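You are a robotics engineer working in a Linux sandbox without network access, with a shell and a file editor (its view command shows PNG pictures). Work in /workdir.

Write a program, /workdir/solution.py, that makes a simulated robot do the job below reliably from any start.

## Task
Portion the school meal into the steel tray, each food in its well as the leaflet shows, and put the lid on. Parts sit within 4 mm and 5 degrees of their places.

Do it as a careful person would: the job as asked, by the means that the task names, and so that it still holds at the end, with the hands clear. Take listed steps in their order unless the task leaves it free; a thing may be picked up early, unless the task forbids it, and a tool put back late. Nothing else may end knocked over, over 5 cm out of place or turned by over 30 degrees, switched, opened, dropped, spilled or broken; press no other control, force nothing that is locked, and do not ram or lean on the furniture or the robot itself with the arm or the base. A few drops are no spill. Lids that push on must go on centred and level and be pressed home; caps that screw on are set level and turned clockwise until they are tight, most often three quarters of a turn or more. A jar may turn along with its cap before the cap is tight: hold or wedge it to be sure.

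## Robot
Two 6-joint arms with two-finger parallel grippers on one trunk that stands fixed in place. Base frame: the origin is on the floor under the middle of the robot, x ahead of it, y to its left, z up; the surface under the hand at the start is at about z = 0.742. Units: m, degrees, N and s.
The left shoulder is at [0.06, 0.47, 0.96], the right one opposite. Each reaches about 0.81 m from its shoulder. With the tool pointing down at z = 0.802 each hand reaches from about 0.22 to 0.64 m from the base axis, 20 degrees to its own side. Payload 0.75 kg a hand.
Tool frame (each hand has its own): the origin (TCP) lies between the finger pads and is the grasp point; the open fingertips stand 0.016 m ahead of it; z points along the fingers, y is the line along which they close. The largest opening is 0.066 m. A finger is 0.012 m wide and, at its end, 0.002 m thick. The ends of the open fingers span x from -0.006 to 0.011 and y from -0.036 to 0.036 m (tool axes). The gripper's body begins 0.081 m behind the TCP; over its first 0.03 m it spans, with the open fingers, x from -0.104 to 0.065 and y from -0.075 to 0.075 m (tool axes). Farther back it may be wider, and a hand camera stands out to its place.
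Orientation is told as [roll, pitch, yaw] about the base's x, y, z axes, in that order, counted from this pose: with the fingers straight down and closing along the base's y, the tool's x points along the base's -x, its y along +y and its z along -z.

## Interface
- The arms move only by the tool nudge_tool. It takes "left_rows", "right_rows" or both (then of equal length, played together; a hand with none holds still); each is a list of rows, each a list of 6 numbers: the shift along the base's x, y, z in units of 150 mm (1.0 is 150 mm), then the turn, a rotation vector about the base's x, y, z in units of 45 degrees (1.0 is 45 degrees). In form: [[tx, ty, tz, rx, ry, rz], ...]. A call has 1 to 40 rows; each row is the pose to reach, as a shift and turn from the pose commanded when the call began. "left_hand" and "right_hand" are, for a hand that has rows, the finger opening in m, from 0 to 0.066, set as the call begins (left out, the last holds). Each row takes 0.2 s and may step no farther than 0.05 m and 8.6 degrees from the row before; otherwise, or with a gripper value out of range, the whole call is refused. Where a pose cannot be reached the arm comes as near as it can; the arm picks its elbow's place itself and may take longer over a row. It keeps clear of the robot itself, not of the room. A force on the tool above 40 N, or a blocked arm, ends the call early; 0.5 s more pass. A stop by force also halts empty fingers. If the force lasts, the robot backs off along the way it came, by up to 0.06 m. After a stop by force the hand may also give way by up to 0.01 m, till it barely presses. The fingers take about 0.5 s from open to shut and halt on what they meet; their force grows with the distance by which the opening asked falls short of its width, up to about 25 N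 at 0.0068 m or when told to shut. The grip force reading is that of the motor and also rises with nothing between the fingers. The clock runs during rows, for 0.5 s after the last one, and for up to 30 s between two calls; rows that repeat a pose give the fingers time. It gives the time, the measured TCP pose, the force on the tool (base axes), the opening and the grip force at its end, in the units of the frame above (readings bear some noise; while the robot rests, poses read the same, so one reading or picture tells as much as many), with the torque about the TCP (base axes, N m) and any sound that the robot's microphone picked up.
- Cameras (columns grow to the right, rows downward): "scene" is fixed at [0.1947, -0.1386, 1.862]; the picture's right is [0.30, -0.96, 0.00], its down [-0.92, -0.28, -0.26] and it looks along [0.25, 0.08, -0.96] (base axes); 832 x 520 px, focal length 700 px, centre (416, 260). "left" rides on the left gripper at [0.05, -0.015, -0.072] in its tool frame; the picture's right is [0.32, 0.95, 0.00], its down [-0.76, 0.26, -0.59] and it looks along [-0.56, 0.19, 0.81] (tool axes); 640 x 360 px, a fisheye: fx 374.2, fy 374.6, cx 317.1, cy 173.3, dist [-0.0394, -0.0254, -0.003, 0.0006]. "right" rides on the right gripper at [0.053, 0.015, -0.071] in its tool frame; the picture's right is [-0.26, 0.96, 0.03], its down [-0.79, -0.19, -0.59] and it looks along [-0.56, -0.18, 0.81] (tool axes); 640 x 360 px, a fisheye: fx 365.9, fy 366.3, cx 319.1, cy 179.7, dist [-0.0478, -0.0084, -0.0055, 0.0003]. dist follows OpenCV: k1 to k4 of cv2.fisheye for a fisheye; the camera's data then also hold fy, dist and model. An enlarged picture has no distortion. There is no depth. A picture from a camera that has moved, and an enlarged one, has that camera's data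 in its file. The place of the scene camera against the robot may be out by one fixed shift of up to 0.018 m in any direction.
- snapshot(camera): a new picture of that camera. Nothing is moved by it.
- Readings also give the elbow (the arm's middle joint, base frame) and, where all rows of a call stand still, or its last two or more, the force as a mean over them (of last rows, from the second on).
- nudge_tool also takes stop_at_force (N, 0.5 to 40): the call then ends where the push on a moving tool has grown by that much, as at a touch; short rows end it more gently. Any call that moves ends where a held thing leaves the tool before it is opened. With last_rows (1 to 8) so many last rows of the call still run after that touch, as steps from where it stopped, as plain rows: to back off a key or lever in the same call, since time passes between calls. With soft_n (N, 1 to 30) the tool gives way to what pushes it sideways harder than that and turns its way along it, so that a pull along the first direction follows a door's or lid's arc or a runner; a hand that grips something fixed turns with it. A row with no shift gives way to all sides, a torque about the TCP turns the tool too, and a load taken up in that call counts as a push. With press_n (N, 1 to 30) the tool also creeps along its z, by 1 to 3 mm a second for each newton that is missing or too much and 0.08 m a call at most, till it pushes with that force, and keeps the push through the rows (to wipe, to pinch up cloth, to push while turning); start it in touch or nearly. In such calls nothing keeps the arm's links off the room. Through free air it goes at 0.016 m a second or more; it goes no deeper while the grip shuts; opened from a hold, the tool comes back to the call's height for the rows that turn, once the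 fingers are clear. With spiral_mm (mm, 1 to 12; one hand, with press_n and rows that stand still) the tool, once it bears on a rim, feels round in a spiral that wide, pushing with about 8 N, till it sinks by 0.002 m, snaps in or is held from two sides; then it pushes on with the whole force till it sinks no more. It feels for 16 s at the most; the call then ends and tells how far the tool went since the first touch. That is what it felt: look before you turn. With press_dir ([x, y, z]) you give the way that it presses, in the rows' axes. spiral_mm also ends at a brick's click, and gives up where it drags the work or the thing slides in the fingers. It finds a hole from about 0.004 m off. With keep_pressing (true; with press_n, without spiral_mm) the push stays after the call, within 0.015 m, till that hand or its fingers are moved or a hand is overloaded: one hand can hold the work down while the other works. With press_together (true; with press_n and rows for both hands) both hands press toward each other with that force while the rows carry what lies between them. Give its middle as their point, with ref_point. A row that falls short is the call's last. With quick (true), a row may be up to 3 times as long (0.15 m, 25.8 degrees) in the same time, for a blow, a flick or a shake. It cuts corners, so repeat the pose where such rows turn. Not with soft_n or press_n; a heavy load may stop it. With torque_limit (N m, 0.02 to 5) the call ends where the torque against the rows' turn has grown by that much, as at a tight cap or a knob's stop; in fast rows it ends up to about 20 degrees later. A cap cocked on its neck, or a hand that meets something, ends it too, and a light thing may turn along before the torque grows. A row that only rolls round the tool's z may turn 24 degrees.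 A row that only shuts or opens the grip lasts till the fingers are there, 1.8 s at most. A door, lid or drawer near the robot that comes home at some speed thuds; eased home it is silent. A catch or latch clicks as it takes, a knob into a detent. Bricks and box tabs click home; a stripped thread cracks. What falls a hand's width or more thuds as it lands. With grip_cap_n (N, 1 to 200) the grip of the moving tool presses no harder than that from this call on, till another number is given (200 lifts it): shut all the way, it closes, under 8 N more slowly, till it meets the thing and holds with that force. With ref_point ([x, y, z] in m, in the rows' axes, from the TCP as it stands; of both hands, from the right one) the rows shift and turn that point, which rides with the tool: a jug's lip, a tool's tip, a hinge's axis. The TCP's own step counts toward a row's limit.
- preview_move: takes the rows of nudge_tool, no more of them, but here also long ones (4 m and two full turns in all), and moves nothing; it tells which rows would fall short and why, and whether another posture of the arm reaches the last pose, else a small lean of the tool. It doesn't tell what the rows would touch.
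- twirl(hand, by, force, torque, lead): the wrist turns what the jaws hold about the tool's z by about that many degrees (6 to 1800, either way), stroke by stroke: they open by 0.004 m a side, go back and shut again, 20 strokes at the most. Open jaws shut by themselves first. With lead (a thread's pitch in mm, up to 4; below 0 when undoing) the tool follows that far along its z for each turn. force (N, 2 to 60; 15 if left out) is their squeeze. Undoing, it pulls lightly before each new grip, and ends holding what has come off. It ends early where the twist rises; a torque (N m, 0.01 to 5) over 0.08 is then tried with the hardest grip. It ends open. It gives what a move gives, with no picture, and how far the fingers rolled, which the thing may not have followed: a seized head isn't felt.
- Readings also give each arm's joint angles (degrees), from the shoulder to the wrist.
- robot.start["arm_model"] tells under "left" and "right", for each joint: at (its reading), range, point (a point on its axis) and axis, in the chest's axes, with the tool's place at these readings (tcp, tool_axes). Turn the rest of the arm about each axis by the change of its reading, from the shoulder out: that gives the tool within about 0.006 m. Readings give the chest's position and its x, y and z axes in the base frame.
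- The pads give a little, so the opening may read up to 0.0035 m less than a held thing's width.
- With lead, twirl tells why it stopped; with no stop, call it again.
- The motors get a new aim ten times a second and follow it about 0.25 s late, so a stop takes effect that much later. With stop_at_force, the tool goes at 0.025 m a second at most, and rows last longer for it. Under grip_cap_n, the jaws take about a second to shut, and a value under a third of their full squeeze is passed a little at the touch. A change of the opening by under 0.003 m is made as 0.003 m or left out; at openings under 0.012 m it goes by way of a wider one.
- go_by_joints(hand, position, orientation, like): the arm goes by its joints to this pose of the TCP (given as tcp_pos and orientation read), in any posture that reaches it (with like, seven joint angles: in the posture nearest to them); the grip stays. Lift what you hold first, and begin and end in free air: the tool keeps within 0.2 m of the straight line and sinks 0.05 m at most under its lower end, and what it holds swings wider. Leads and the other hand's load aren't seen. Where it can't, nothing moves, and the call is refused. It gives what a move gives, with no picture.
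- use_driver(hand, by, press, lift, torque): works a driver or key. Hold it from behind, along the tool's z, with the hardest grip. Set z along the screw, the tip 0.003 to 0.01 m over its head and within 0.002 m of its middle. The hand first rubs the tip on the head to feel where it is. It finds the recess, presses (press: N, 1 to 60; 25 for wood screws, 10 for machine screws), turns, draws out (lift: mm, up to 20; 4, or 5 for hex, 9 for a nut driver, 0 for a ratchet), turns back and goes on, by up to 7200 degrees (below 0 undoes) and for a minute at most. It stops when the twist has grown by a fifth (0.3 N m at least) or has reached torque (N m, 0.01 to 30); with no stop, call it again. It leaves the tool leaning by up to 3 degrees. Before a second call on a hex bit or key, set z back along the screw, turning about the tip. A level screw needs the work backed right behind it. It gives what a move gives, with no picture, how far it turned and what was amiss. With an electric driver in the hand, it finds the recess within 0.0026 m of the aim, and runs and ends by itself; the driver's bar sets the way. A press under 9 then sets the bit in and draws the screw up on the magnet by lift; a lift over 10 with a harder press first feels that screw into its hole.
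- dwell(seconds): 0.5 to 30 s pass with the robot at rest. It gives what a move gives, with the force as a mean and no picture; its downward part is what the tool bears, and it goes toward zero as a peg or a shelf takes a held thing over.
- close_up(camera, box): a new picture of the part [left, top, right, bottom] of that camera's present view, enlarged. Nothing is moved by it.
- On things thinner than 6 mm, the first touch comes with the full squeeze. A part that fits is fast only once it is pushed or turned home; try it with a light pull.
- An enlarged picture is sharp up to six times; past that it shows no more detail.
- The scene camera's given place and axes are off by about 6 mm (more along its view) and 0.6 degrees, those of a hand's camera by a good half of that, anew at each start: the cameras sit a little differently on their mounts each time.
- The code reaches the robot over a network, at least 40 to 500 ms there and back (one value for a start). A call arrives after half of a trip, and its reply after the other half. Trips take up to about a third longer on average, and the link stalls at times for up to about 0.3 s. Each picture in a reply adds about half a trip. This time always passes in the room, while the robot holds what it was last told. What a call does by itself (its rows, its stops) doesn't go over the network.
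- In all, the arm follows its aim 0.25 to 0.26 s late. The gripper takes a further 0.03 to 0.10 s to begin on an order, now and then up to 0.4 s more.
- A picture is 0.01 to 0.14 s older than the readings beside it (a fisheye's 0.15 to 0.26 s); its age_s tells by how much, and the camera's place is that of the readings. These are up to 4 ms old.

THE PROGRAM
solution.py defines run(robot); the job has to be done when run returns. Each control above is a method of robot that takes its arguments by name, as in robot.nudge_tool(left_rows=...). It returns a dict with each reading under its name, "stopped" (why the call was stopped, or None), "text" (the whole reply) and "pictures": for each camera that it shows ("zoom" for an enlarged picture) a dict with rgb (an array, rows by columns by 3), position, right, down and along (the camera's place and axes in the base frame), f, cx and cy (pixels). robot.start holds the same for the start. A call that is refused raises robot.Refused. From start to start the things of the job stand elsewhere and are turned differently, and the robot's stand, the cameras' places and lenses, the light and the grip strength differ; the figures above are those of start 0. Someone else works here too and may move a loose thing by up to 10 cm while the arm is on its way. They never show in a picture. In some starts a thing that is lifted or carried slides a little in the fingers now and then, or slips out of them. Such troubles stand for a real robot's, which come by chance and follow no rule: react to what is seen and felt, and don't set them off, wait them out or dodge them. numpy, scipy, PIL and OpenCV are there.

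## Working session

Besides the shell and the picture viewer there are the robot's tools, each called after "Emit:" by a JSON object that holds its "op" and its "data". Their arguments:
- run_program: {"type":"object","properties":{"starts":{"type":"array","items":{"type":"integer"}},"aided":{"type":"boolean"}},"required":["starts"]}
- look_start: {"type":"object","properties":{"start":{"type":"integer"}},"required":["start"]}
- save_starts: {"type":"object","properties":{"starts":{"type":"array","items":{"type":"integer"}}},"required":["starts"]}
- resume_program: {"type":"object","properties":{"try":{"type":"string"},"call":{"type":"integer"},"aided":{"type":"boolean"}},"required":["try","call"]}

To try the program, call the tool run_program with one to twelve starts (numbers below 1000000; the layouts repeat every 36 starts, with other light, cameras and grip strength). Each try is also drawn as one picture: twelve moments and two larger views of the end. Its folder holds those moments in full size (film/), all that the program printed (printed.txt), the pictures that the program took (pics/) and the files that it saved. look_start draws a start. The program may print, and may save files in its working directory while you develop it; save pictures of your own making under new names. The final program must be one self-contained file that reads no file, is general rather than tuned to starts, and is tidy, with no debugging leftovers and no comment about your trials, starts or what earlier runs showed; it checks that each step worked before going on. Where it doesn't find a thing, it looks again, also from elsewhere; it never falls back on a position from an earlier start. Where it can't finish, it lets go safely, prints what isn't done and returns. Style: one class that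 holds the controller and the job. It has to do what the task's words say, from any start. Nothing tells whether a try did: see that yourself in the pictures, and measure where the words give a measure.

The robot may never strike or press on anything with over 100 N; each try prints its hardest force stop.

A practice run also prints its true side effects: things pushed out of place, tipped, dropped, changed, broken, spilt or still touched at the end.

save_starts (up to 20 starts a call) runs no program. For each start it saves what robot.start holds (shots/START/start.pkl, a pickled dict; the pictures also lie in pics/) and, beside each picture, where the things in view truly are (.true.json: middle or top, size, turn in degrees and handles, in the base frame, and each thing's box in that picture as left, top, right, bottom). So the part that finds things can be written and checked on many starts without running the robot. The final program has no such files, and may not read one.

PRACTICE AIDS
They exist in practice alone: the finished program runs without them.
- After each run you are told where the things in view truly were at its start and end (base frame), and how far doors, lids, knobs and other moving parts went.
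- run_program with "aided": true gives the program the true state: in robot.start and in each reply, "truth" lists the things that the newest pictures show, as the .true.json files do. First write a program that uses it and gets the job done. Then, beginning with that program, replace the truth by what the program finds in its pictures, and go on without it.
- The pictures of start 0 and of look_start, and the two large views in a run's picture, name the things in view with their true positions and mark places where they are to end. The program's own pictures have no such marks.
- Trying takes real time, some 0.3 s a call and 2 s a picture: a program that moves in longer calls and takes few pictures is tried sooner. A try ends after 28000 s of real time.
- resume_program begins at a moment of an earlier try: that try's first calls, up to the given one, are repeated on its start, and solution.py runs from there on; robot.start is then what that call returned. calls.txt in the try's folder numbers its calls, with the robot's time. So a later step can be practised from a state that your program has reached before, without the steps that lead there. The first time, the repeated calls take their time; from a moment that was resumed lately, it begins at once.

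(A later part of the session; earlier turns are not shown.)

```bash
cd /workdir; cat src/c_plan.py src/d_class.py | cut -c1-200 | tail -n +331
```

```text
            error = difference(pose, goal)
            size = max(norm(weights * error[:3]), norm(error[3:]) / 1800)
            if size > 0.012:
                raise RuntimeError(f'the {hand} hand did not arrive')
            miss = self.joints_for(hand, aim, self.flipped(hand)) - self.joints(hand)
            self.bias[hand] = np.clip(self.bias[hand] + 0.25 * miss, bias - 0.3, bias + 0.3)
            if size < within:
                break
            lever = pose[:3, 3] - wrist_of(pose)
            left = lever / weights ** 2 * (lever @ error[:3]) / np.sum((lever / weights) ** 2)
            spin = np.degrees(np.cross(lever, error[:3] - left)) + lever * (lever @ error[3:])
            swivel = np.r_[error[:3] - left, spin / (lever @ lever)]
            by_wrist = norm(weights * left) < 0.8 * within and norm(swivel[3:] - error[3:]) < 1.2
            aim = displaced(pose, swivel) if by_wrist else goal
        self.tally.append((_ + 1, *error)) #DEV

    def raised(self, poses, load=None, margin=0.018):
        """A row of hand poses, lifted into an arch that clears everything on the map."""
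        points = carry(poses, np.vstack([hand_points(WIDE)] + ([underside(load)] if load else [])))
        below = self.skyline[cells(points)] / 1000
        heights = poses[:, 2, 3] + np.maximum(below + margin - points[..., 2], 0).max(1)
        heights = np.minimum(np.maximum.accumulate(heights), np.maximum.accumulate(heights[::-1])[::-1])
        return shift(z=heights - poses[:, 2, 3]) @ poses

    def arch(self, hand, end, margin=0.018):
        """Poses that lead over everything on the map to a posture, or to just above it."""
        start = self.joints(hand)
        count = int(np.abs(end - start) @ [0.3, 0.2, 0.2, 0.1, 0.1, 0.13]) + 2
        return self.raised(self.pose(hand, np.linspace(start, end, count)), self.held[hand], margin)

    def travel(self, hand, goal, margin=0.018, flipped=False, **options):
        """Goes over everything on the map to a pose, or to the lowest clear place above it.

        Where the wrist can't turn on the way, it is turned high above the table."""
        end = self.joints_for(hand, goal, flipped)
        self.errand = hand, end
        poses = self.arch(hand, end, margin)
        if flipped != self.flipped(hand) or self.track(hand, poses, 0.035) is None:
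            self.glide(hand, *self.arch(hand, np.r_[ALOFT[:3], self.joints(hand)[3:]]), step=0.035)
            if flipped != self.flipped(hand):
                side = np.array([1, 1, 1, 1, -1, 1])
                self.swing(hand, ALOFT if flipped else ALOFT * side)
                self.jump(hand, ALOFT * side if flipped else ALOFT)
            self.swing(hand, np.r_[ALOFT[:3], end[3:]], hold=1)
            poses = self.arch(hand, end, margin)
        self.glide(hand, *poses, step=0.035, hold=2, **options)

    def wariness(self, hand, joints):
        """A cost for postures like those that have led to trouble."""
        return sum(12 * (np.abs(joints - posture).max(-1) < 15)
                   for which, posture in self.mishaps if which == hand)

    def set_fingers(self, hand, opening, hold=3, **options):
        self.send(hand, [], opening, hold, **options)

    def park(self, hand):
        if np.abs(self.joints(hand) - PARKED).max() > 5:
            self.travel(hand, self.pose(hand, PARKED), margin=0.04)

    # ------------------------------------------------------------------------------- cameras

    @staticmethod
    def stated_pose(picture):
        axes = np.c_[picture['right'], picture['down'], picture['along']]
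        return frame(picture['position'], Rotation.from_matrix(axes))

    def camera_on_hand(self, hand):
        return inv(TIP) @ displaced(self.mount[hand], self.arm_errors(hand)[2])

    def camera_pose(self, view):
        if view.camera == 'scene':
            return displaced(view.stated, self.errors[-6:])
        return self.pose(view.camera, view.joints) @ self.camera_on_hand(view.camera)

    def limbs(self, hand):
        """Convex bodies round the fingers, gripper, forearm and upper arm."""
        points = hand_points(self.gap(hand))
        fingers = (points[:, 2] > -0.08) & (np.abs(points[:, 0]) < 0.04)
        cube = np.transpose(grid(*[(-0.04, 0.04)] * 3))
        wrist, elbow = wrist_of(self.pose(hand)) + cube, self.reading[hand + '_elbow'] + cube
        return [carry(self.pose(hand), points[fingers]), carry(self.pose(hand), points[~fingers]),
                np.r_[wrist, elbow], np.r_[elbow, SHOULDER[hand] + cube]]

    def picture(self, camera, middle=(0, -0.3), half=1.1):
        """An enlarged picture of a window that is given in tangents from the camera's axis."""
        lens = self.robot.start['pictures'][camera]
        size = np.array(np.shape(lens['rgb'])[1::-1])
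        aspect = size[1] / size[0] if camera == 'scene' else 0.02
        corners = np.array(middle) + np.outer([-half, half], [1, aspect])
        if camera != 'scene':
            tangent = norm(corners, axis=1, keepdims=True)
            corners *= np.arctan(tangent) / tangent
        box = np.sort([lens['cx'], lens['cy']] + lens['f'] * corners, 0)
        extent = np.clip(box[1] - box[0], 24, size)
        first = np.clip(box.mean(0) - extent / 2, 0, size - extent)
        reply = self.robot.close_up(camera=camera, box=[int(b) for b in (*first, *first + extent)])
        shot = reply['pictures']['zoom']
        view = SimpleNamespace(camera=camera, raw=np.asarray(shot['rgb'], np.uint8),
                               stated=self.stated_pose(shot), focal=shot['f'],
                               centre=np.array([shot['cx'], shot['cy']]) - 0.5)
        if camera == 'scene':
            view.limbs = self.limbs('left') + self.limbs('right')
        else:
            view.opening = self.gap(camera)
            view.joints = inverse(camera, view.stated @ inv(self.mount[camera]),
                                  self.flipped(camera))
        return self.develop(view)

    def develop(self, view):
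        """Gives a picture its true pose and colours, and a mask that leaves the robot out."""
        view.pose = self.camera_pose(view)
        view.rgb = (view.raw * self.gain[view.camera]).astype(np.float32)
        view.mask = np.ones(view.raw.shape[:2], np.uint8)
        if view.camera == 'scene':
            for limb in view.limbs:
                blank_out(view, limb)
        else:
            view.hand_pose = self.pose(view.camera, view.joints)
            for side in (-1, 1):
                finger = finger_points(view.opening, side, (0, 0.07, 0.085))
                blank_out(view, carry(view.hand_pose, finger))
            view.mask = cv2.erode(view.mask, np.ones((3, 3)), iterations=int(view.focal / 70))
        return view

    def look(self, camera, target, radius):
        """A picture centred on a point, showing about that radius round it."""
        if camera == 'scene':
            eye = displaced(self.stated_pose(self.robot.start['pictures'][camera]), self.errors[-6:])
        else:
            eye = self.pose(camera) @ self.camera_on_hand(camera)
        x, y, z = carry(inv(eye), np.array([target]))[0]
        if camera == 'scene':
            return self.picture(camera, (x / z, y / z), 1.6 * radius / z)
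        above = max(-y / z - 0.47, 0)  # a window's middle can't lie above the fisheye's picture
        return self.picture(camera, (x / z, y / z + above), min(1.1 * (radius / z + above), 1.2))

    def viewpoint(self, hand, target, distance, unlike=None):
        """Joint angles that show a point to the hand's camera, beside the fingers and from above."""
        bearing = np.degrees(np.arctan2(*(target - SHOULDER[hand])[1::-1]))
        slant, yaw = grid((0, 12, 24, 36, 48), np.arange(-180, 180, 15))
        poses = (level(*target, bearing) @ turn('y', -slant) @ level(0, 0, distance, yaw)
                 @ TOOL_DOWN @ turn('y', 6) @ shift(*-self.camera_on_hand(hand)[:3, 3]))
        joints = self.joints_for(hand, poses)
        cost = slant + 0.1 * np.abs(joints[:, 3]) + 0.03 * np.abs(joints[:, 5])
        cost += 0.05 * np.abs(joints - self.joints(hand)).max(1) + self.wariness(hand, joints)
        if unlike is not None:
            cost += 40 * (np.abs(joints[:, 5] - unlike[5]) < 70)
        usable = (in_range(joints, 3) & (joints[:, 2] > 29) & (joints[:, 4] > 15)
                  & (np.abs(joints[:, 3]) < 100))
        if not usable.any():
            raise RuntimeError(f'the {hand} hand finds no place to look from')
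        return joints[np.argmin(np.where(usable, cost, np.inf))]

    def overlook(self, hand, target, radius, distance=0.36, unlike=None):
        self.park(OTHER[hand])
        self.travel(hand, self.pose(hand, self.viewpoint(hand, target, distance, unlike)), margin=0.04)
        return self.look(hand, target, radius)

    def inspect(self, hand, target, radius):
        """Two pictures from above with the hand turned between them, and one by the scene camera."""
        first = self.overlook(hand, target, radius)
        second = self.overlook(hand, target, radius, unlike=first.joints)
        self.park(hand)
        return [first, second, self.look('scene', target, radius)]

    def scene_pictures(self):
        """The scene camera's whole view, in four enlarged quarters."""
        lens = self.robot.start['pictures']['scene']
        field = np.array([lens['cx'], lens['cy']]) / lens['f']
        return [self.picture('scene', field * quarter, 0.55 * field[0])
                for quarter in product((-0.45, 0.45), repeat=2)]

    # --------------------------------------------------------------------------- calibration

    def calibrate(self):
        """Finds the errors of arms and cameras from features that many pictures have in common."""
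        for hand in HANDS:
            self.jump(hand, self.joints(hand))
            self.swing(hand, PARKED)
        views = self.scene_pictures()
        for hand in HANDS:
            for joints in CALIBRATION_POSTURES:
                self.swing(hand, joints, hold=3, opening=WIDE)
                views.append(self.picture(hand))
            self.swing(hand, PARKED)
        self.solve_errors(views)
        self.balance_colours(views)
        return views

    def solve_errors(self, views):
        matches = self.match_features(views)
        for scale in (0.1, 0.05, 0.03, 0.02, 0.01, 0.006, 0.004, 0.003, 0.002, 0.002, 0.002):
            now, miss, slopes = self.errors, self.ray_misses(views, matches), []
            for nudge in np.diag(ERROR_SIZE):
                self.errors = now + 0.01 * nudge
                slopes.append((self.ray_misses(views, matches) - miss) / 0.01)
            weighted = np.array(slopes) / ((0.002 + scale / 2) * (1 + (miss / scale) ** 2)) ** 2
            step = np.linalg.solve(weighted @ np.transpose(slopes) + np.eye(len(now)),
                                   weighted @ miss + now / ERROR_SIZE)
            self.errors = now - step * ERROR_SIZE
        if np.sum(np.abs(self.ray_misses(views, matches)) < 0.002) < 300:
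            raise RuntimeError('the cameras could not be calibrated')

    def balance_colours(self, views):
        """Makes the fingers grey in the hands' pictures, and the scene's colours agree with these."""
        for hand in HANDS:
            fingers = np.vstack([v.raw[v.mask == 0][::20] for v in views if v.camera == hand]) + 1.0
            self.gain[hand] = 1 / np.median(fingers / fingers.mean(1, keepdims=True), 0)
        self.gain['scene'] = np.ones(3)
        plan = plan_view([self.develop(view) for view in views], *WORK_AREA, 0.01)
        tints, seen = [], True
        for cameras in (HANDS, ('scene',)):
            total = sum(rgb * trust[..., None] for (rgb, trust), view in zip(plan.layers, views)
                        if view.camera in cameras) + 1e-3
            tints.append(total / total.mean(2, keepdims=True))
            seen = seen & (total.min(2) > 10)
        self.gain['scene'] = np.median((tints[0] / tints[1])[seen], 0)
        for view in views:
            self.develop(view)

    @staticmethod
    def match_features(views):
        """Rows of two view numbers and the two rays under which they show the same feature."""
        sift = cv2.SIFT_create(1800, contrastThreshold=0.02, enable_precise_upscale=True)
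        found, matches = {}, []
        for i, view in enumerate(views):
            spots, codes = sift.detectAndCompute(cv2.cvtColor(view.raw, cv2.COLOR_RGB2GRAY),
                                                 view.mask)
            if len(spots) > 10:
                found[i] = (rays(view, np.array([spot.pt for spot in spots])),
                            np.sqrt(codes / codes.sum(1, keepdims=True)))
        for i, j in combinations(found, 2):
            if norm(views[i].pose[:3, 3] - views[j].pose[:3, 3]) < 0.03:
                continue
            distance = 1 - found[i][1] @ found[j][1].T
            nearest = distance.argmin(1)
            best, second = np.partition(distance, 1, axis=1)[:, :2].T
            good = (distance.argmin(0)[nearest] == np.arange(len(best))) & (best < 0.64 * second)
            matches.append(np.c_[np.tile([i, j], (good.sum(), 1)), found[i][0][good],
                                 found[j][0][nearest[good]]])
        return np.vstack(matches)

    def ray_misses(self, views, matches):
        """The angle, in radians, by which each pair of matched rays fails to meet."""
        poses = np.array([self.camera_pose(view) for view in views])
        first, second = poses[matches[:, :2].T.astype(int)]
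        a = np.einsum('nij,nj->ni', first[:, :3, :3], matches[:, 2:5])
        b = np.einsum('nij,nj->ni', second[:, :3, :3], matches[:, 5:8])
        baseline = second[:, :3, 3] - first[:, :3, 3]
        across_a, across_b = np.cross(baseline, a), np.cross(baseline, b)
        return np.sum(across_a * b, 1) / np.sqrt(np.sum(across_a ** 2 + across_b ** 2, 1))
```

```bash
cd /workdir; cat src/e_job.py
```

```text
    # ------------------------------------------------------------------------- keeping track

    def chart(self, *left_out):
        """Maps all things but these."""
        things = [self.pan, self.tray] + sorted(self.foods + [self.lid], key=lambda t: t.pose[2, 3])
        chart = relief(self.ground.min(), [thing for thing in things if thing not in left_out])
        self.charts = [grown(np.maximum(chart, self.ground), margin) for margin in MARGINS]
        self.skyline = np.maximum(grown(chart, 18), grown(self.ground, -8))

    def find_vessels(self, views, table=None):
        """Finds lid, tray and pan anywhere on a table of that height, if known, and maps the table."""
        (x, y, z), half = WORK_AREA
        middle, unsure = np.array([x, y, table or z]), 0 if table else 0.01
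        lid = locate('lid', [1], views, middle + [0, 0, LID_FOOT], half, (unsure + 0.002, 0.03))
        pan = locate('pan', [0.95, 1.04], views, middle, half, (unsure, 0.04))
        tray = lid and locate('tray', [lid.scale], views, middle, half, (unsure, 0.02), [lid])
        if not (tray and pan):
            raise RuntimeError('tray, lid and pan were not all found')
        self.lid, self.pan, self.tray = lid, pan, tray
        self.table_top, self.ground = map_table(views, tray.pose[2, 3], [tray, pan, lid])
        self.chart()
        self.say('vessels', *[x for t in (tray, pan, lid) for x in (t.pose[2, 3], t.scale)]) #DEV

    def relocate(self, vessel, pose):
        """Notes a vessel's new pose; the food in it has gone along."""
        spin = yaw_of(inv(vessel.pose) @ pose)
        pose = pose @ turn('z', wrap(spin, PERIOD[vessel.kind]) - spin)
        for food in self.foods:
            if vessel is not self.lid and lies_in(food, vessel):
                food.pose = pose @ inv(vessel.pose) @ food.pose
        vessel.pose = pose
        self.chart()

    def confirm(self, vessel, views=None, hidden_by=(), within=0.005):
        """Makes sure that a vessel has not been moved; gives its pose as the pictures show it."""
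        views = views or [self.look('scene', middle_of(vessel), 0.21)]
        seen = fit(vessel, views, (0.004, 0.004, 0.002, 0, 0, 1.5, 0), 0.008,
                   [*hidden_by, self.lid] if vessel is self.tray else hidden_by)
        self.note(vessel, seen, views) #DEV
        if seen.match < 0.5 or norm((body(seen) - body(vessel))[:, :2], axis=1).mean() > within:
            raise RuntimeError(f'the {vessel.kind} is no longer where it was')
        return seen.pose

    def refind(self, hand, vessel):
        """Measures a vessel afresh, near its last place or else anywhere; gives the pictures."""
        cover = [self.lid] if vessel is self.tray else []
        unsure = (0.003 if vessel is self.lid else 0, 0)
        for _ in range(3):
            views = self.inspect(hand, middle_of(vessel), 0.23)
            foot = vessel.pose[:3, 3]
            enough = 0.33 if vessel is self.lid and lies_in(vessel, self.tray) else 0.52
            found = (locate(vessel.kind, [vessel.scale], views, foot, (0.3, 0.3), unsure, cover, enough)
                     or locate(vessel.kind, [vessel.scale], views + self.scene_pictures(),
                               (*WORK_AREA[0][:2], foot[2]), WORK_AREA[1], unsure, cover))
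            if found:
                self.note(vessel, found, None) #DEV
                self.relocate(vessel, found.pose)
                if norm(found.pose[:3, 3] - foot) < 0.04:
                    return views
        raise RuntimeError(f'the {vessel.kind} was not found')

    def measure(self, food, views, reach=0.006, spread=(0.003, 0.003, 0.0007, 0, 0, 4, 0)):
        """A food as these pictures show it, near its last known pose."""
        def in_front(other, eye):
            return distance(other, food) > 0.03 and norm(middle_of(other) - eye) < norm(middle_of(food) - eye)
        views = [without(view, [f for f in self.foods if in_front(f, view.pose[:3, 3])])
                 for view in views]
        turns = PERIOD[food.kind] > 15 or fallen(food)
        seen = fit(food, views, np.multiply(spread, [1, 1, 1, 1, 1, turns, 1]), reach)
        self.note(food, seen, views) #DEV
        return seen

    def check_served(self, hand, foods):
        """Measures the tray and these foods in it, and forgets those that aren't there.

        What doesn't lie as expected is looked at from a second side as well."""
        doubtful, posture = [(food, []) for food in foods if not self.covered(food)], None
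        while doubtful:
            first = posture is None
            view = self.overlook(hand, middle_of(self.tray), 0.2, 0.33, posture)
            posture, tray = view.joints, self.confirm(self.tray, [view], within=0.008)
            if first:
                self.relocate(self.tray, shift(z=self.tray.pose[2, 3] - tray[2, 3]) @ tray)
            pending, doubtful = doubtful, []
            for food, views in pending:
                views.append(self.look(hand, middle_of(food), 0.08))
                views[-1].pose = self.tray.pose @ inv(tray) @ views[-1].pose
                seen = self.measure(food, views, spread=(0.003, 0.003, 0, 0, 0, 4, 0))
                there = seen.match > RECOGNISED and seen.seen > 0.5
                if first and not (there and misfit(seen, food.pose) < 0.55):
                    doubtful.append((food, views))
                elif there:
                    food.pose = seen.pose
                else:
                    self.foods.remove(food)

    def covered(self, food):
        return any(distance(other, food) < 0.05 and body(other)[:, 2].min() > middle_of(food)[2]
                   for other in self.foods)

    def missing(self):
        kinds = Counter(kind for kind, *_ in MENU) - Counter(food.kind for food in self.foods)
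        return list(kinds.elements())

    def find_in_pan(self):
        """Finds the pan and its food afresh. If someone has moved the pan, its home moves along."""
        self.foods = [food for food in self.foods if not lies_in(food, self.pan)]
        before, views = self.pan.pose, self.refind('left', self.pan)
        if norm((self.pan.pose - before)[:3, 3]) > 0.03:
            self.pan_home = self.pan.pose @ inv(before) @ self.pan_home
        found = find_foods(self.missing(), self.tray.scale, views,
                           self.pan.pose[:3, 3] + [0, 0, PAN_FLOOR], (0.19, 0.19))
        self.foods += [food for food in found if lies_in(food, self.pan) and food.match > 0.7]
        self.say('found', *['%s %.2f' % (f.kind[:4], f.match) for f in found]) #DEV
        self.find_strays()

    def find_strays(self):
        self.chart()
        for kind in self.missing():
            self.foods.append(self.find_stray(kind))
            self.chart()

    def find_stray(self, kind):
        """Looks all over the table for a food that has fallen or been moved, however it lies."""
        table = self.tray.pose[2, 3]
        views = [without(view, self.foods + [self.lid]) for view in self.scene_pictures()]
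        spots = patches(kind, views, (*WORK_AREA[0][:2], table + 0.035), WORK_AREA[1])
        spots = [spot for spot in spots if self.table_top[cells(spot)] and self.ground[cells(spot)] == self.ground.min()]
        for spot in spots[:7]:
            hand = min(HANDS, key=lambda hand: norm(spot - SHOULDER[hand]))
            views = [without(view, self.foods) for view in self.inspect(hand, spot, 0.09)]
            for point in patches(kind, views, spot, (0.04, 0.04), np.arange(-0.02, 0.03, 0.008))[:2]:
                food = tumbled(kind, self.tray.scale, views, point, table)
                self.note(food, food, views) #DEV
                self.say('stray', spot, 'tilt', np.degrees(np.arccos(min(food.pose[2, 2], 1))), off_colour(food, views)) #DEV
                if food.match > 0.66 and food.seen > 1.5 and off_colour(food, views) < 35:
                    return food
        raise RuntimeError(f'the {kind} was not found')

    def survey(self):
        """Finds the vessels and all the food afresh."""
        served = [food for food in self.foods if lies_in(food, self.tray)]
        self.foods = list(served)
        self.refind('right', self.lid)
        self.refind('right', self.tray)
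        self.find_in_pan()
        self.check_served('right', served)
        self.find_strays()

    # ----------------------------------------------------------------------- planning the food

    def place_of(self, course):
        _, x, y, z = MENU[course]
        return self.tray.pose @ shift(*np.array([x, y, z + 1000 * WELL_FLOOR]) * self.tray.scale / 1000)

    def effort(self, hand, poses, openings, flipped=False):
        """The cost of each hand pose, by the arm's posture and by nearness to things on the map."""
        joints = self.joints_for(hand, poses, flipped)
        cost = stretch(hand, wrist_of(inv(self.arm_errors(hand)[1]) @ poses)) + np.abs(joints[..., 5]) / 200
        able = np.isfinite(cost) & in_range(joints) & (np.abs(joints[..., 4]) > 10)
        cost[able] += crowding(self.charts, poses[able], np.broadcast_to(openings, able.shape)[able])
        return np.where(able, cost + self.wariness(hand, joints), np.inf)

    def transfers(self, hand, food, start, ends):
        """The best way to take a food from a pose to each of several others."""
        grips, widths, cost = food_grips(food)
        openings = widths + 0.005
        taking = cost[:, None] + self.effort(hand, start @ grips, openings)
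        rows = np.argsort(taking.min(1))[:70]
        putting = self.effort(hand, np.array(ends)[:, None, None] @ grips[rows], openings[rows])
        ways = []
        for end, costs in zip(ends, putting + taking[rows].min(1)[:, None]):
            row, last = np.unravel_index(costs.argmin(), costs.shape)
            grip = grips[rows[row], taking[rows[row]].argmin()]
            ways.append(SimpleNamespace(hand=hand, food=food, cost=costs.min(), grip=grip,
                                        width=widths[rows[row], 0],
                                        goal=end @ grips[rows[row], last] @ inv(grip)))
        return ways

    def free_places(self, food):
        """Poses on the pan's floor where a food has room."""
        x, y, yaw = grid(*[np.arange(-0.14, 0.14, 0.007)] * 2, np.arange(0, PERIOD[food.kind], 15))
        poses = self.pan.pose @ level(x, y, PAN_FLOOR, yaw)
        points = carry(inv(food.pose), body(food)).astype(np.float32)
        edge = carry(poses, 1.1 * points[cv2.convexHull(points[:, :2], returnPoints=False).ravel()])
        return poses[np.all(np.abs(self.charts[-2][cells(edge)] - 1000 * poses[0, 2, 3]) < 1.5, 1)]

    def plan_move(self, food, place):
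        """The next transfer that brings a food to its place: directly, or to a spot in the pan
        from which the right hand can fetch it."""
        self.chart(food)
        ways = [self.transfers(hand, food, food.pose, [place])[0] for hand in HANDS]
        free = self.free_places(food)
        left, right = (norm(free[:, :2, 3] - SHOULDER[hand][:2], axis=1) for hand in HANDS)
        for hand, remote in zip(HANDS, (np.maximum(left - 0.03, right), np.abs(right - 0.56))):
            if cheapest(ways).cost > (12 if hand == 'left' else AWKWARD):
                handiest = np.argsort(remote)[:40 * PERIOD[food.kind] // 15]
                stops = free[handiest[::max(PERIOD[food.kind] // 51, 1)]]
                for way, onward in zip(self.transfers(hand, food, food.pose, stops),
                                       self.transfers('right', food, place, stops)):
                    way.cost = (0.5 if hand == 'left' else 1) * way.cost + onward.cost + 12
                    ways.append(way)
        return cheapest(ways)

    def plan_room(self, wanted, place):
        """The transfer that best clears another food out of the way of one of those wanted."""
        foods, ways = self.foods, []
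        for other in [food for food in foods if lies_in(food, self.pan)]:
            self.foods = [food for food in foods if food is not other]
            then = cheapest([self.plan_move(food, place) for food in wanted if food is not other])
            self.foods = foods
            if np.isfinite(then.cost):
                self.chart(other)
                ends = self.free_places(other)
                room = np.min([norm((ends - pose)[:, :3, 3], axis=1) for pose in
                               [then.goal, other.pose] + [food.pose for food in foods]], 0)
                for way in self.transfers('left', other, other.pose, ends[np.argsort(-room)[:400:5]]):
                    way.cost = 0.3 * way.cost + then.cost + 15
                    ways.append(way)
        return cheapest(ways)

    def plan_turning(self, food, place):
        """The transfer that lays a fallen food in the pan so that it can be set upright from there."""
        self.chart(food)
        start, free = food.pose, self.free_places(food)
        lying = shift(*-middle_of(food)[:2], -body(food)[:, 2].min()) @ start
        spots = free[np.argsort(norm(free[:, :3, 3] - SHOULDER['left'], axis=1))[::len(free) // 5 + 1]]
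        ends = (spots[:, None] @ turn('z', np.arange(0, 360, 60)) @ lying).reshape(-1, 4, 4)
        ways = list(map(cheapest, zip(*[self.transfers(hand, food, start, ends) for hand in HANDS])))
        for way in ways:
            food.pose = way.goal
            way.cost += self.plan_move(food, place).cost if np.isfinite(way.cost) else 0
        food.pose = start
        return cheapest(ways)

    # ------------------------------------------------------------------------ moving the food

    def gripped(self, hand, reach, spread):
        """Sees how the held food lies in the hand; tells whether it is there."""
        held = self.held[hand]
        view = self.look(hand, carry(self.pose(hand), middle_of(held))[0], 0.07)
        seen = self.measure(thing_at(held.kind, view.hand_pose @ held.pose, held.scale), [view], reach,
                            spread)
        if seen.match > RECOGNISED:
            held.pose = inv(view.hand_pose) @ seen.pose
        return seen.match > RECOGNISED

    def pick(self, way):
        hand, food = way.hand, way.food
        self.chart()
        self.park(OTHER[hand])
        self.travel(hand, food.pose @ way.grip, opening=WIDE)
        self.foods.remove(food)
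        seen = self.measure(food, [self.look(hand, middle_of(food), 0.07)], 0.008)
        if seen.match < RECOGNISED:
            raise RuntimeError(f'the {food.kind} is no longer where it was')
        food.pose = seen.pose
        self.chart()
        grip = food.pose @ way.grip
        openings = np.minimum(way.width + np.array([0.014, 0.011, 0.008, 0.005]), WIDE)
        costs = np.minimum(crowding(self.charts, np.array([grip] * 4), openings), [400, 300, 200, 100])
        across = food.pose[:3, :2] @ way.grip[:2, 1]
        self.settle(hand, shift(*-0.04 * across[2] * across[:2], self.pose(hand)[2, 3] - grip[2, 3] - 0.012) @ grip,
                    0.0015, opening=openings[np.argmin(costs + [0, 3, 9, 25])])
        self.settle(hand, grip)
        self.set_fingers(hand, 0, hold=7, grip_cap_n=GENTLE)
        self.say('shut', way.width, self.gap(hand), self.reading[hand + '_grip_force'], difference(grip, self.pose(hand))) #DEV
        if abs(self.gap(hand) - way.width) > 0.01:
            raise RuntimeError(f'the {food.kind} is not between the fingers')
        held = self.held[hand] = thing_at(food.kind, inv(self.pose(hand)) @ food.pose, food.scale)
        held.pose = shift(y=-middle_of(held)[1]) @ held.pose
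        self.gripped(hand, 0.004, (0.001, 0.001, 0.0003, 0, 0, 2, 0))

    def carry_over(self, hand, goal):
        """Brings the held food over its goal, and makes sure of the vessel and of the hold."""
        held = self.held[hand]
        self.travel(hand, goal @ inv(held.pose))
        vessel = self.tray if lies_in(thing_at(held.kind, goal), self.tray) else self.pan
        self.confirm(vessel, [self.look('scene', middle_of(vessel), 0.21), self.picture(hand)],
                     [thing_at(held.kind, self.pose(hand) @ held.pose, held.scale)])
        spread = np.array([1, 1, 1, 700, 700, 1200, 0]) / 3
        if self.gap(hand) < EMPTY or not any(self.gripped(hand, r, r * spread) for r in (0.006, 0.02)):
            raise RuntimeError(f'the {held.kind} has slipped')

    def set_down(self, hand, goal):
        """Lowers the held food onto its goal and leaves it there."""
        held = self.held[hand]
        pose = shift(z=0.001) @ goal @ inv(held.pose)
        self.settle(hand, shift(z=self.pose(hand)[2, 3] - pose[2, 3] - 0.012) @ pose, 0.0015)
        self.settle(hand, shift(z=0.01) @ pose, 0.0012)
        self.settle(hand, pose, 0.0008)
        self.say('down', difference(pose, self.pose(hand))) #DEV
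        self.held[hand] = None
        for wider in (0.0032, 0.0038):
            self.set_fingers(hand, self.gap(hand) + wider, hold=2)
        self.foods.append(thing_at(held.kind, goal, held.scale))
        self.chart()
        self.glide(hand, shift(z=0.055) @ pose)
        self.set_fingers(hand, WIDE)

    def transfer(self, way):
        """Moves a food as planned and sees how it lies; if that fails, it goes back where it was."""
        self.say('==', way.food.kind, way.hand, way.cost, 'lean %.0f' % np.degrees(np.arccos(-way.grip[2, 2]))) #DEV
        hand = way.hand
        self.pick(way)
        try:
            self.carry_over(hand, way.goal)
            self.set_down(hand, way.goal)
        except RuntimeError:
            if self.held[hand] and self.gap(hand) > EMPTY:
                self.travel(hand, way.food.pose @ inv(self.held[hand].pose))
                self.set_down(hand, way.food.pose)
            raise
        food = self.foods[-1]
        if lies_in(food, self.tray):
            self.check_served(hand, [f for f in self.foods if distance(f, food) < 0.06])
        else:
            seen = self.measure(food, [self.look(hand, middle_of(food), 0.08)])
            food.pose = seen.pose
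            if seen.match < RECOGNISED:
                self.foods.remove(food)
        if self.missing():
            raise RuntimeError(f'the {self.missing()[0]} does not lie as it was put')
```

```bash
cd /workdir; cat src/f_slide.py src/h_run.py
```

```text
    # ------------------------------------------------------------------ sliding tray and pan

    def slide_paths(self, vessel, yaws, *ignored):
        """Staying put and all clear ways along which a vessel can slide, as rows of poses.

        The tray may pass under the lid's overhang, and keeps out of the pan's home."""
        self.chart(vessel, self.lid, *self.foods, *ignored)
        blocked = (grown(self.charts[-1], 3) > self.ground.min()).astype(np.uint8)
        if vessel is self.tray:
            blocked[grown(self.ground, 28) > self.ground.min()] = 1
            paint(blocked, underside(thing_at('pan', self.pan_home, self.pan.scale), 1.03), 1)
        on_the_way, rim = blocked.copy(), rim_of(vessel)
        paint(blocked, underside(self.lid, 1.06), 1)
        paint(on_the_way, underside(self.lid, 0.9), 1)
        paint(on_the_way, underside(vessel, 1.03), 0)
        paths, share = [[[vessel.pose] * 8]], np.linspace(0.125, 1, 8)
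        for yaw, late in product(yaws, (1, 3)):
            x, y = grid(SLIDES, SLIDES)
            ends = shift(x, y) @ vessel.pose @ turn('z', yaw)
            clear = (self.table_top[cells(carry(ends, 0.7 * rim))].all(1)
                     & ~blocked[cells(carry(ends, rim))].any(1))
            ways = (shift(np.outer(x[clear], share), np.outer(y[clear], share)) @ vessel.pose
                    @ turn('z', yaw * share ** late))
            paths.append(ways[~on_the_way[cells(carry(ways, rim))].any((1, 2))])
        return np.concatenate(paths)

    def slide_costs(self, vessel, paths):
        """The cost of each path by its length, its turn and how far it ends over the table's edge."""
        change = inv(vessel.pose) @ paths[:, -1]
        borne = self.table_top[cells(carry(paths[:, -1], 0.9 * rim_of(vessel)))].mean(1)
        return 150 * norm(change[:, :3, 3], axis=1) + 0.2 * np.abs(yaw_of(change)) + 100 * (1 - borne)

    def slide_grip(self, vessel, path):
        """Cost, hand and grip of the best way to draw a vessel along a path."""
        grips, cost = vessel_grips(vessel)
        move, arm = difference(vessel.pose, path[-1]), (vessel.pose @ grips - vessel.pose)[:, :3, 3]
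        heading = move[:3] / (norm(move[:3]) + 0.01)
        cost = (cost + 300 * norm(np.cross(arm, heading)[:, 2:], axis=1)
                + 5 * abs(move[5]) * norm(arm[:, :2], axis=1) + 150 * np.maximum(-arm @ heading, 0))
        self.chart(vessel)
        ways = []
        for hand in HANDS:
            poses = np.array([vessel.pose, path[3], path[-1]])[:, None] @ grips
            steady = np.abs(np.diff(self.joints_for(hand, poses), axis=0)).max((0, 2)) < 120
            total = np.where(steady, cost + self.effort(hand, poses, 0.035).max(0), np.inf)
            ways.append((total.min(), hand, grips[total.argmin()]))
        return min(ways, key=lambda way: way[0])

    def slide(self, vessel, path):
        cost, hand, grip = self.slide_grip(vessel, path)
        self.say('slide', vessel.kind, hand, cost, difference(vessel.pose, path[-1]), grip[:3, 3]) #DEV
        if not np.isfinite(cost):
            raise RuntimeError(f'no hold was found on the {vessel.kind}')
        self.chart()
        self.park(OTHER[hand])
        self.travel(hand, vessel.pose @ grip, opening=0.035)
        self.confirm(vessel, [self.look('scene', middle_of(vessel), 0.21), self.picture(hand)])
        self.settle(hand, vessel.pose @ grip, 0.002)
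        self.set_fingers(hand, 0, hold=4, grip_cap_n=200)
        self.say('pinch', self.gap(hand), self.reading[hand + '_contact_force']) #DEV
        if not 0.001 < self.gap(hand) < 0.025:
            raise RuntimeError(f'the {vessel.kind} is not between the fingers')
        self.glide(hand, *path @ grip, step=0.008)
        self.say('slid', self.gap(hand), self.reading[hand + '_contact_force']) #DEV
        self.set_fingers(hand, 0.035)
        self.glide(hand, shift(z=0.05) @ self.pose(hand))
        self.relocate(vessel, path[-1])
        self.refind('left' if vessel is self.pan else 'right', vessel)

    def reach_costs(self, food, things, moves):
        """For each hand, the least cost of gripping a food among things, after each move of them all."""
        grips, widths, cost = food_grips(food)
        chart, hands = relief(self.ground.min(), things), (food.pose @ grips).reshape(-1, 4, 4)
        cost = np.repeat(cost, grips.shape[1]) + crowding(
            [grown(chart, margin) for margin in MARGINS], hands, np.repeat(widths + 0.005, grips.shape[1]))
        wrists = carry(moves, wrist_of(hands[cost < 70]))
        return [np.min(stretch(hand, wrists, 0.006) + cost[cost < 70], 1, initial=300) for hand in HANDS]

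    def serving_costs(self, poses, courses):
        """For each pose of the tray, the cost to the right hand of putting these courses in."""
        meal = [thing_at(kind, self.place_of(i), self.tray.scale) for i, (kind, *_) in enumerate(MENU)]
        return sum(self.reach_costs(meal[i], [self.tray] + meal[:i], poses @ inv(self.tray.pose))[1]
                   for i in courses)

    def fetching_costs(self, poses, wanted=()):
        """For each pose of the pan, the cost of getting its food to the right hand."""
        pan = self.pan
        spots = carry(poses, 0.7 * rim_of(pan))
        left, right = (norm((spots - SHOULDER[hand])[..., :2], axis=2) for hand in HANDS)
        relay = 12 + (np.maximum(np.maximum(left, right).min(1) - 0.585, 0) / 0.009) ** 2
        foods, total = [food for food in self.foods if lies_in(food, pan)], np.zeros(len(poses))
        for food in foods:
            left, right = self.reach_costs(food, [pan] + [f for f in foods if f is not food],
                                           poses @ inv(pan.pose))
            total += np.minimum(right, 0.5 * left + relay) * (1 / len(wanted) if food in wanted else 0.3)
        return total

    def improve(self, vessel, paths, costs, further_cost, count=30):
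        """Slides a vessel along the best of these paths, unless that is to stay; tells whether it did.

        further_cost rates things as they stand, and is asked for the most promising places."""
        home, ways = vessel.pose, []
        costs = costs + self.slide_costs(vessel, paths) + 15 * (np.arange(len(paths)) > 0)
        while len(ways) < count and costs.min() < cheapest(ways).cost - 10:
            i = costs.argmin() if ways else 0
            cost = costs[i] + (0.5 * self.slide_grip(vessel, paths[i])[0] if i else 0)
            if cost < cheapest(ways).cost:
                self.relocate(vessel, paths[i, -1])
                cost += min(further_cost(), 500)
                self.relocate(vessel, home)
            ways.append(SimpleNamespace(cost=cost, path=paths[i]))
            change = inv(paths[i, -1]) @ paths[:, -1]
            alike = (norm(change[:, :3, 3], axis=1) < 0.025) & (np.abs(yaw_of(change)) < 11)
            costs[alike if i else 0] = np.inf
        self.say('improve', vessel.kind, len(paths), len(ways), ways[0].cost, cheapest(ways).cost) #DEV
        if cheapest(ways) is not ways[0]:
            self.slide(vessel, cheapest(ways).path)
        return cheapest(ways) is not ways[0]

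    def place_tray(self):
        """Moves the tray if it is ill placed for filling, for the pan to come within reach, or for
        the lid; tells whether it did."""
        tray = self.tray
        pans = self.slide_paths(self.pan, PAN_TURNS, tray)
        fetching = self.fetching_costs(pans[:, -1]) + self.slide_costs(self.pan, pans)
        rims = carry(pans[:, -1], rim_of(self.pan))

        def further_cost():
            apart = np.any(np.abs(carry(inv(tray.pose), rims)[..., :2]) > half_size(tray)[:2] + 0.016, 2)
            return np.min(fetching[apart.all(1)], initial=fetching[0]) - fetching.min() + self.lid_cost()
        paths = self.slide_paths(tray, TRAY_TURNS)
        served = sum(lies_in(food, tray) for food in self.foods)
        costs = self.serving_costs(paths[:, -1], range(served, len(MENU))) + np.zeros(len(paths))
        has_room = np.any(np.abs(paths[1:, -1] - tray.pose).max((1, 2)) < 1e-6)
        costs[0] += -10 if has_room or served else 75
        return self.improve(tray, paths, costs, further_cost, 40)

    # ------------------------------------------------------------------------------- the job

    def set_up(self):
        views = self.calibrate()
        self.find_vessels(views)
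        near = [view for view in views + self.inspect('right', middle_of(self.tray), 0.23)
                if view.camera != 'scene']
        tray = fit(self.tray, steep_views(near, self.tray), (0.004, 0.004, 0.006, 0, 0, 1, 0.02), 0.006,
                   [self.lid])
        self.find_vessels(views, tray.pose[2, 3])
        self.say('tray', tray.pose[2, 3], tray.scale, tray.match, self.true(tray)['size'][1] / 0.285 if self.true(tray) else 0) #DEV
        self.tray = tray
        self.pan_home = self.pan.pose

    def serve(self, course):
        """Brings one food to its place, and sets it again while it lies there too inexactly."""
        kind, limits, allowance = MENU[course][0], [0.9, 0.62, 0.68, 0.75, 0.82, 0.9], np.zeros(2)
        for _ in range(14):
            place = self.place_of(course)
            taken = [self.place_of(other) for other in range(len(MENU)) if other != course]
            wanted = [food for food in self.foods if food.kind == kind
                      and all(misfit(food, pose) > 1.4 for pose in taken)]
            wanted = [food for food in wanted if norm((food.pose - place)[:3, 3]) < 0.04] or wanted
            if any(misfit(food, place) < limits[0] for food in wanted):
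                return
            if len(limits) == 1:
                break
            way = self.find_way(wanted, course)
            if way:
                way.goal = shift(*allowance) @ way.goal
                self.transfer(way)
                if lies_in(self.foods[-1], self.tray):
                    limits.pop(0)
                    miss = (self.place_of(course) - self.foods[-1].pose)[:2, 3]
                    allowance = np.clip(allowance + 0.4 * miss, -0.0015, 0.0015)
        raise RuntimeError(f'the {kind} does not lie in its place')

    def find_way(self, wanted, course):
        """The next transfer toward serving one of these foods; None if a vessel was moved instead."""
        def best_move():
            return cheapest([self.plan_move(food, self.place_of(course)) for food in wanted])
        way = best_move()
        if way.cost > 2 * AWKWARD and fallen(wanted[0]):
            way = cheapest([way, self.plan_turning(wanted[0], self.place_of(course))])
            if np.isfinite(way.cost):
                return way
        if way.cost > AWKWARD:
            paths = self.slide_paths(self.pan, PAN_TURNS)
            if self.improve(self.pan, paths, self.fetching_costs(paths[:, -1], wanted),
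                            lambda: best_move().cost, 12):
                return self.find_in_pan()
            way = cheapest([way, self.plan_room(wanted, self.place_of(course))])
        if way.cost > 2 * AWKWARD:
            paths = self.slide_paths(self.tray, TRAY_TURNS)
            if self.improve(self.tray, paths, self.serving_costs(paths[:, -1], [course]),
                            lambda: best_move().cost):
                return None
        if not np.isfinite(way.cost):
            raise RuntimeError(f'no way was found to serve the {MENU[course][0]}')
        return way

    def portion(self):
        self.survey()
        for _ in range(3):
            if not self.place_tray():
                break
        for course in range(len(MENU)):
            self.serve(course)
        self.survey()
        for course in range(len(MENU)):
            self.serve(course)

    def return_pan(self):
        for _ in range(3):
            if misfit(self.pan, self.pan_home) < 5 and abs(yaw_of(inv(self.pan.pose) @ self.pan_home)) < 18:
                return
            self.refind('left', self.pan)
            self.slide(self.pan, np.array(between(self.pan.pose, self.pan_home, 8)))
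        raise RuntimeError('the pan is not back in its place')

    def cover(self):
        views = self.refind('right', self.lid)
        if not lies_in(self.lid, self.tray):
            self.refind('right', self.tray)
            if self.lid_cost() > 2 * AWKWARD:
                self.improve(self.tray, self.slide_paths(self.tray, TRAY_TURNS), 0, self.lid_cost)
            way = self.way_under_lid(views)
            self.fetch_lid(way)
            self.lower_lid(way)
        self.centre_lid()
        self.press_lid()

    def withdraw(self):
        """Sets down what is still held, lets go, and takes both hands away from the work."""
        for hand in HANDS:
            held, self.held[hand] = self.held[hand], None
            if held and self.gap(hand) > 0.002:
                points = carry(self.pose(hand), np.r_[body(held), hand_points(self.gap(hand))])
                room = np.min(points[:, 2] - self.charts[MARGINS.index(0)][cells(points)] / 1000)
                self.glide(hand, shift(z=-max(room, 0)) @ self.pose(hand))
            if self.skyline is not None and np.abs(self.joints(hand) - PARKED).max() > 5:
                self.set_fingers(hand, max(self.gap(hand) + 0.008, 0.035))
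                self.park(hand)
                self.jump(hand, PARKED)

    def persist(self, step, tries):
        """Does a step, beginning it anew after any trouble; tells whether it got done."""
        for _ in range(tries):
            try:
                self.withdraw()
                step()
                return True
            except (RuntimeError, ValueError, self.robot.Refused) as trouble:
                print(f'Trouble: {trouble}')
                self.mishaps.append(self.errand)
        return False

    def run(self):
        ready = self.persist(self.set_up, 3)
        portioned = ready and self.persist(self.portion, 12)
        tidy = not ready or self.persist(self.return_pan, 3)
        covered = portioned and self.persist(self.cover, 6)
        clear = self.persist(self.withdraw, 3)
        steps = {'portioning the food': portioned, 'putting the pan back': tidy,
                 'putting the lid on': covered, 'clearing the hands': clear}
        undone = [name for name, done in steps.items() if not done]
        print('Not done: ' + ', '.join(undone) if undone else 'The meal is packed.')
```

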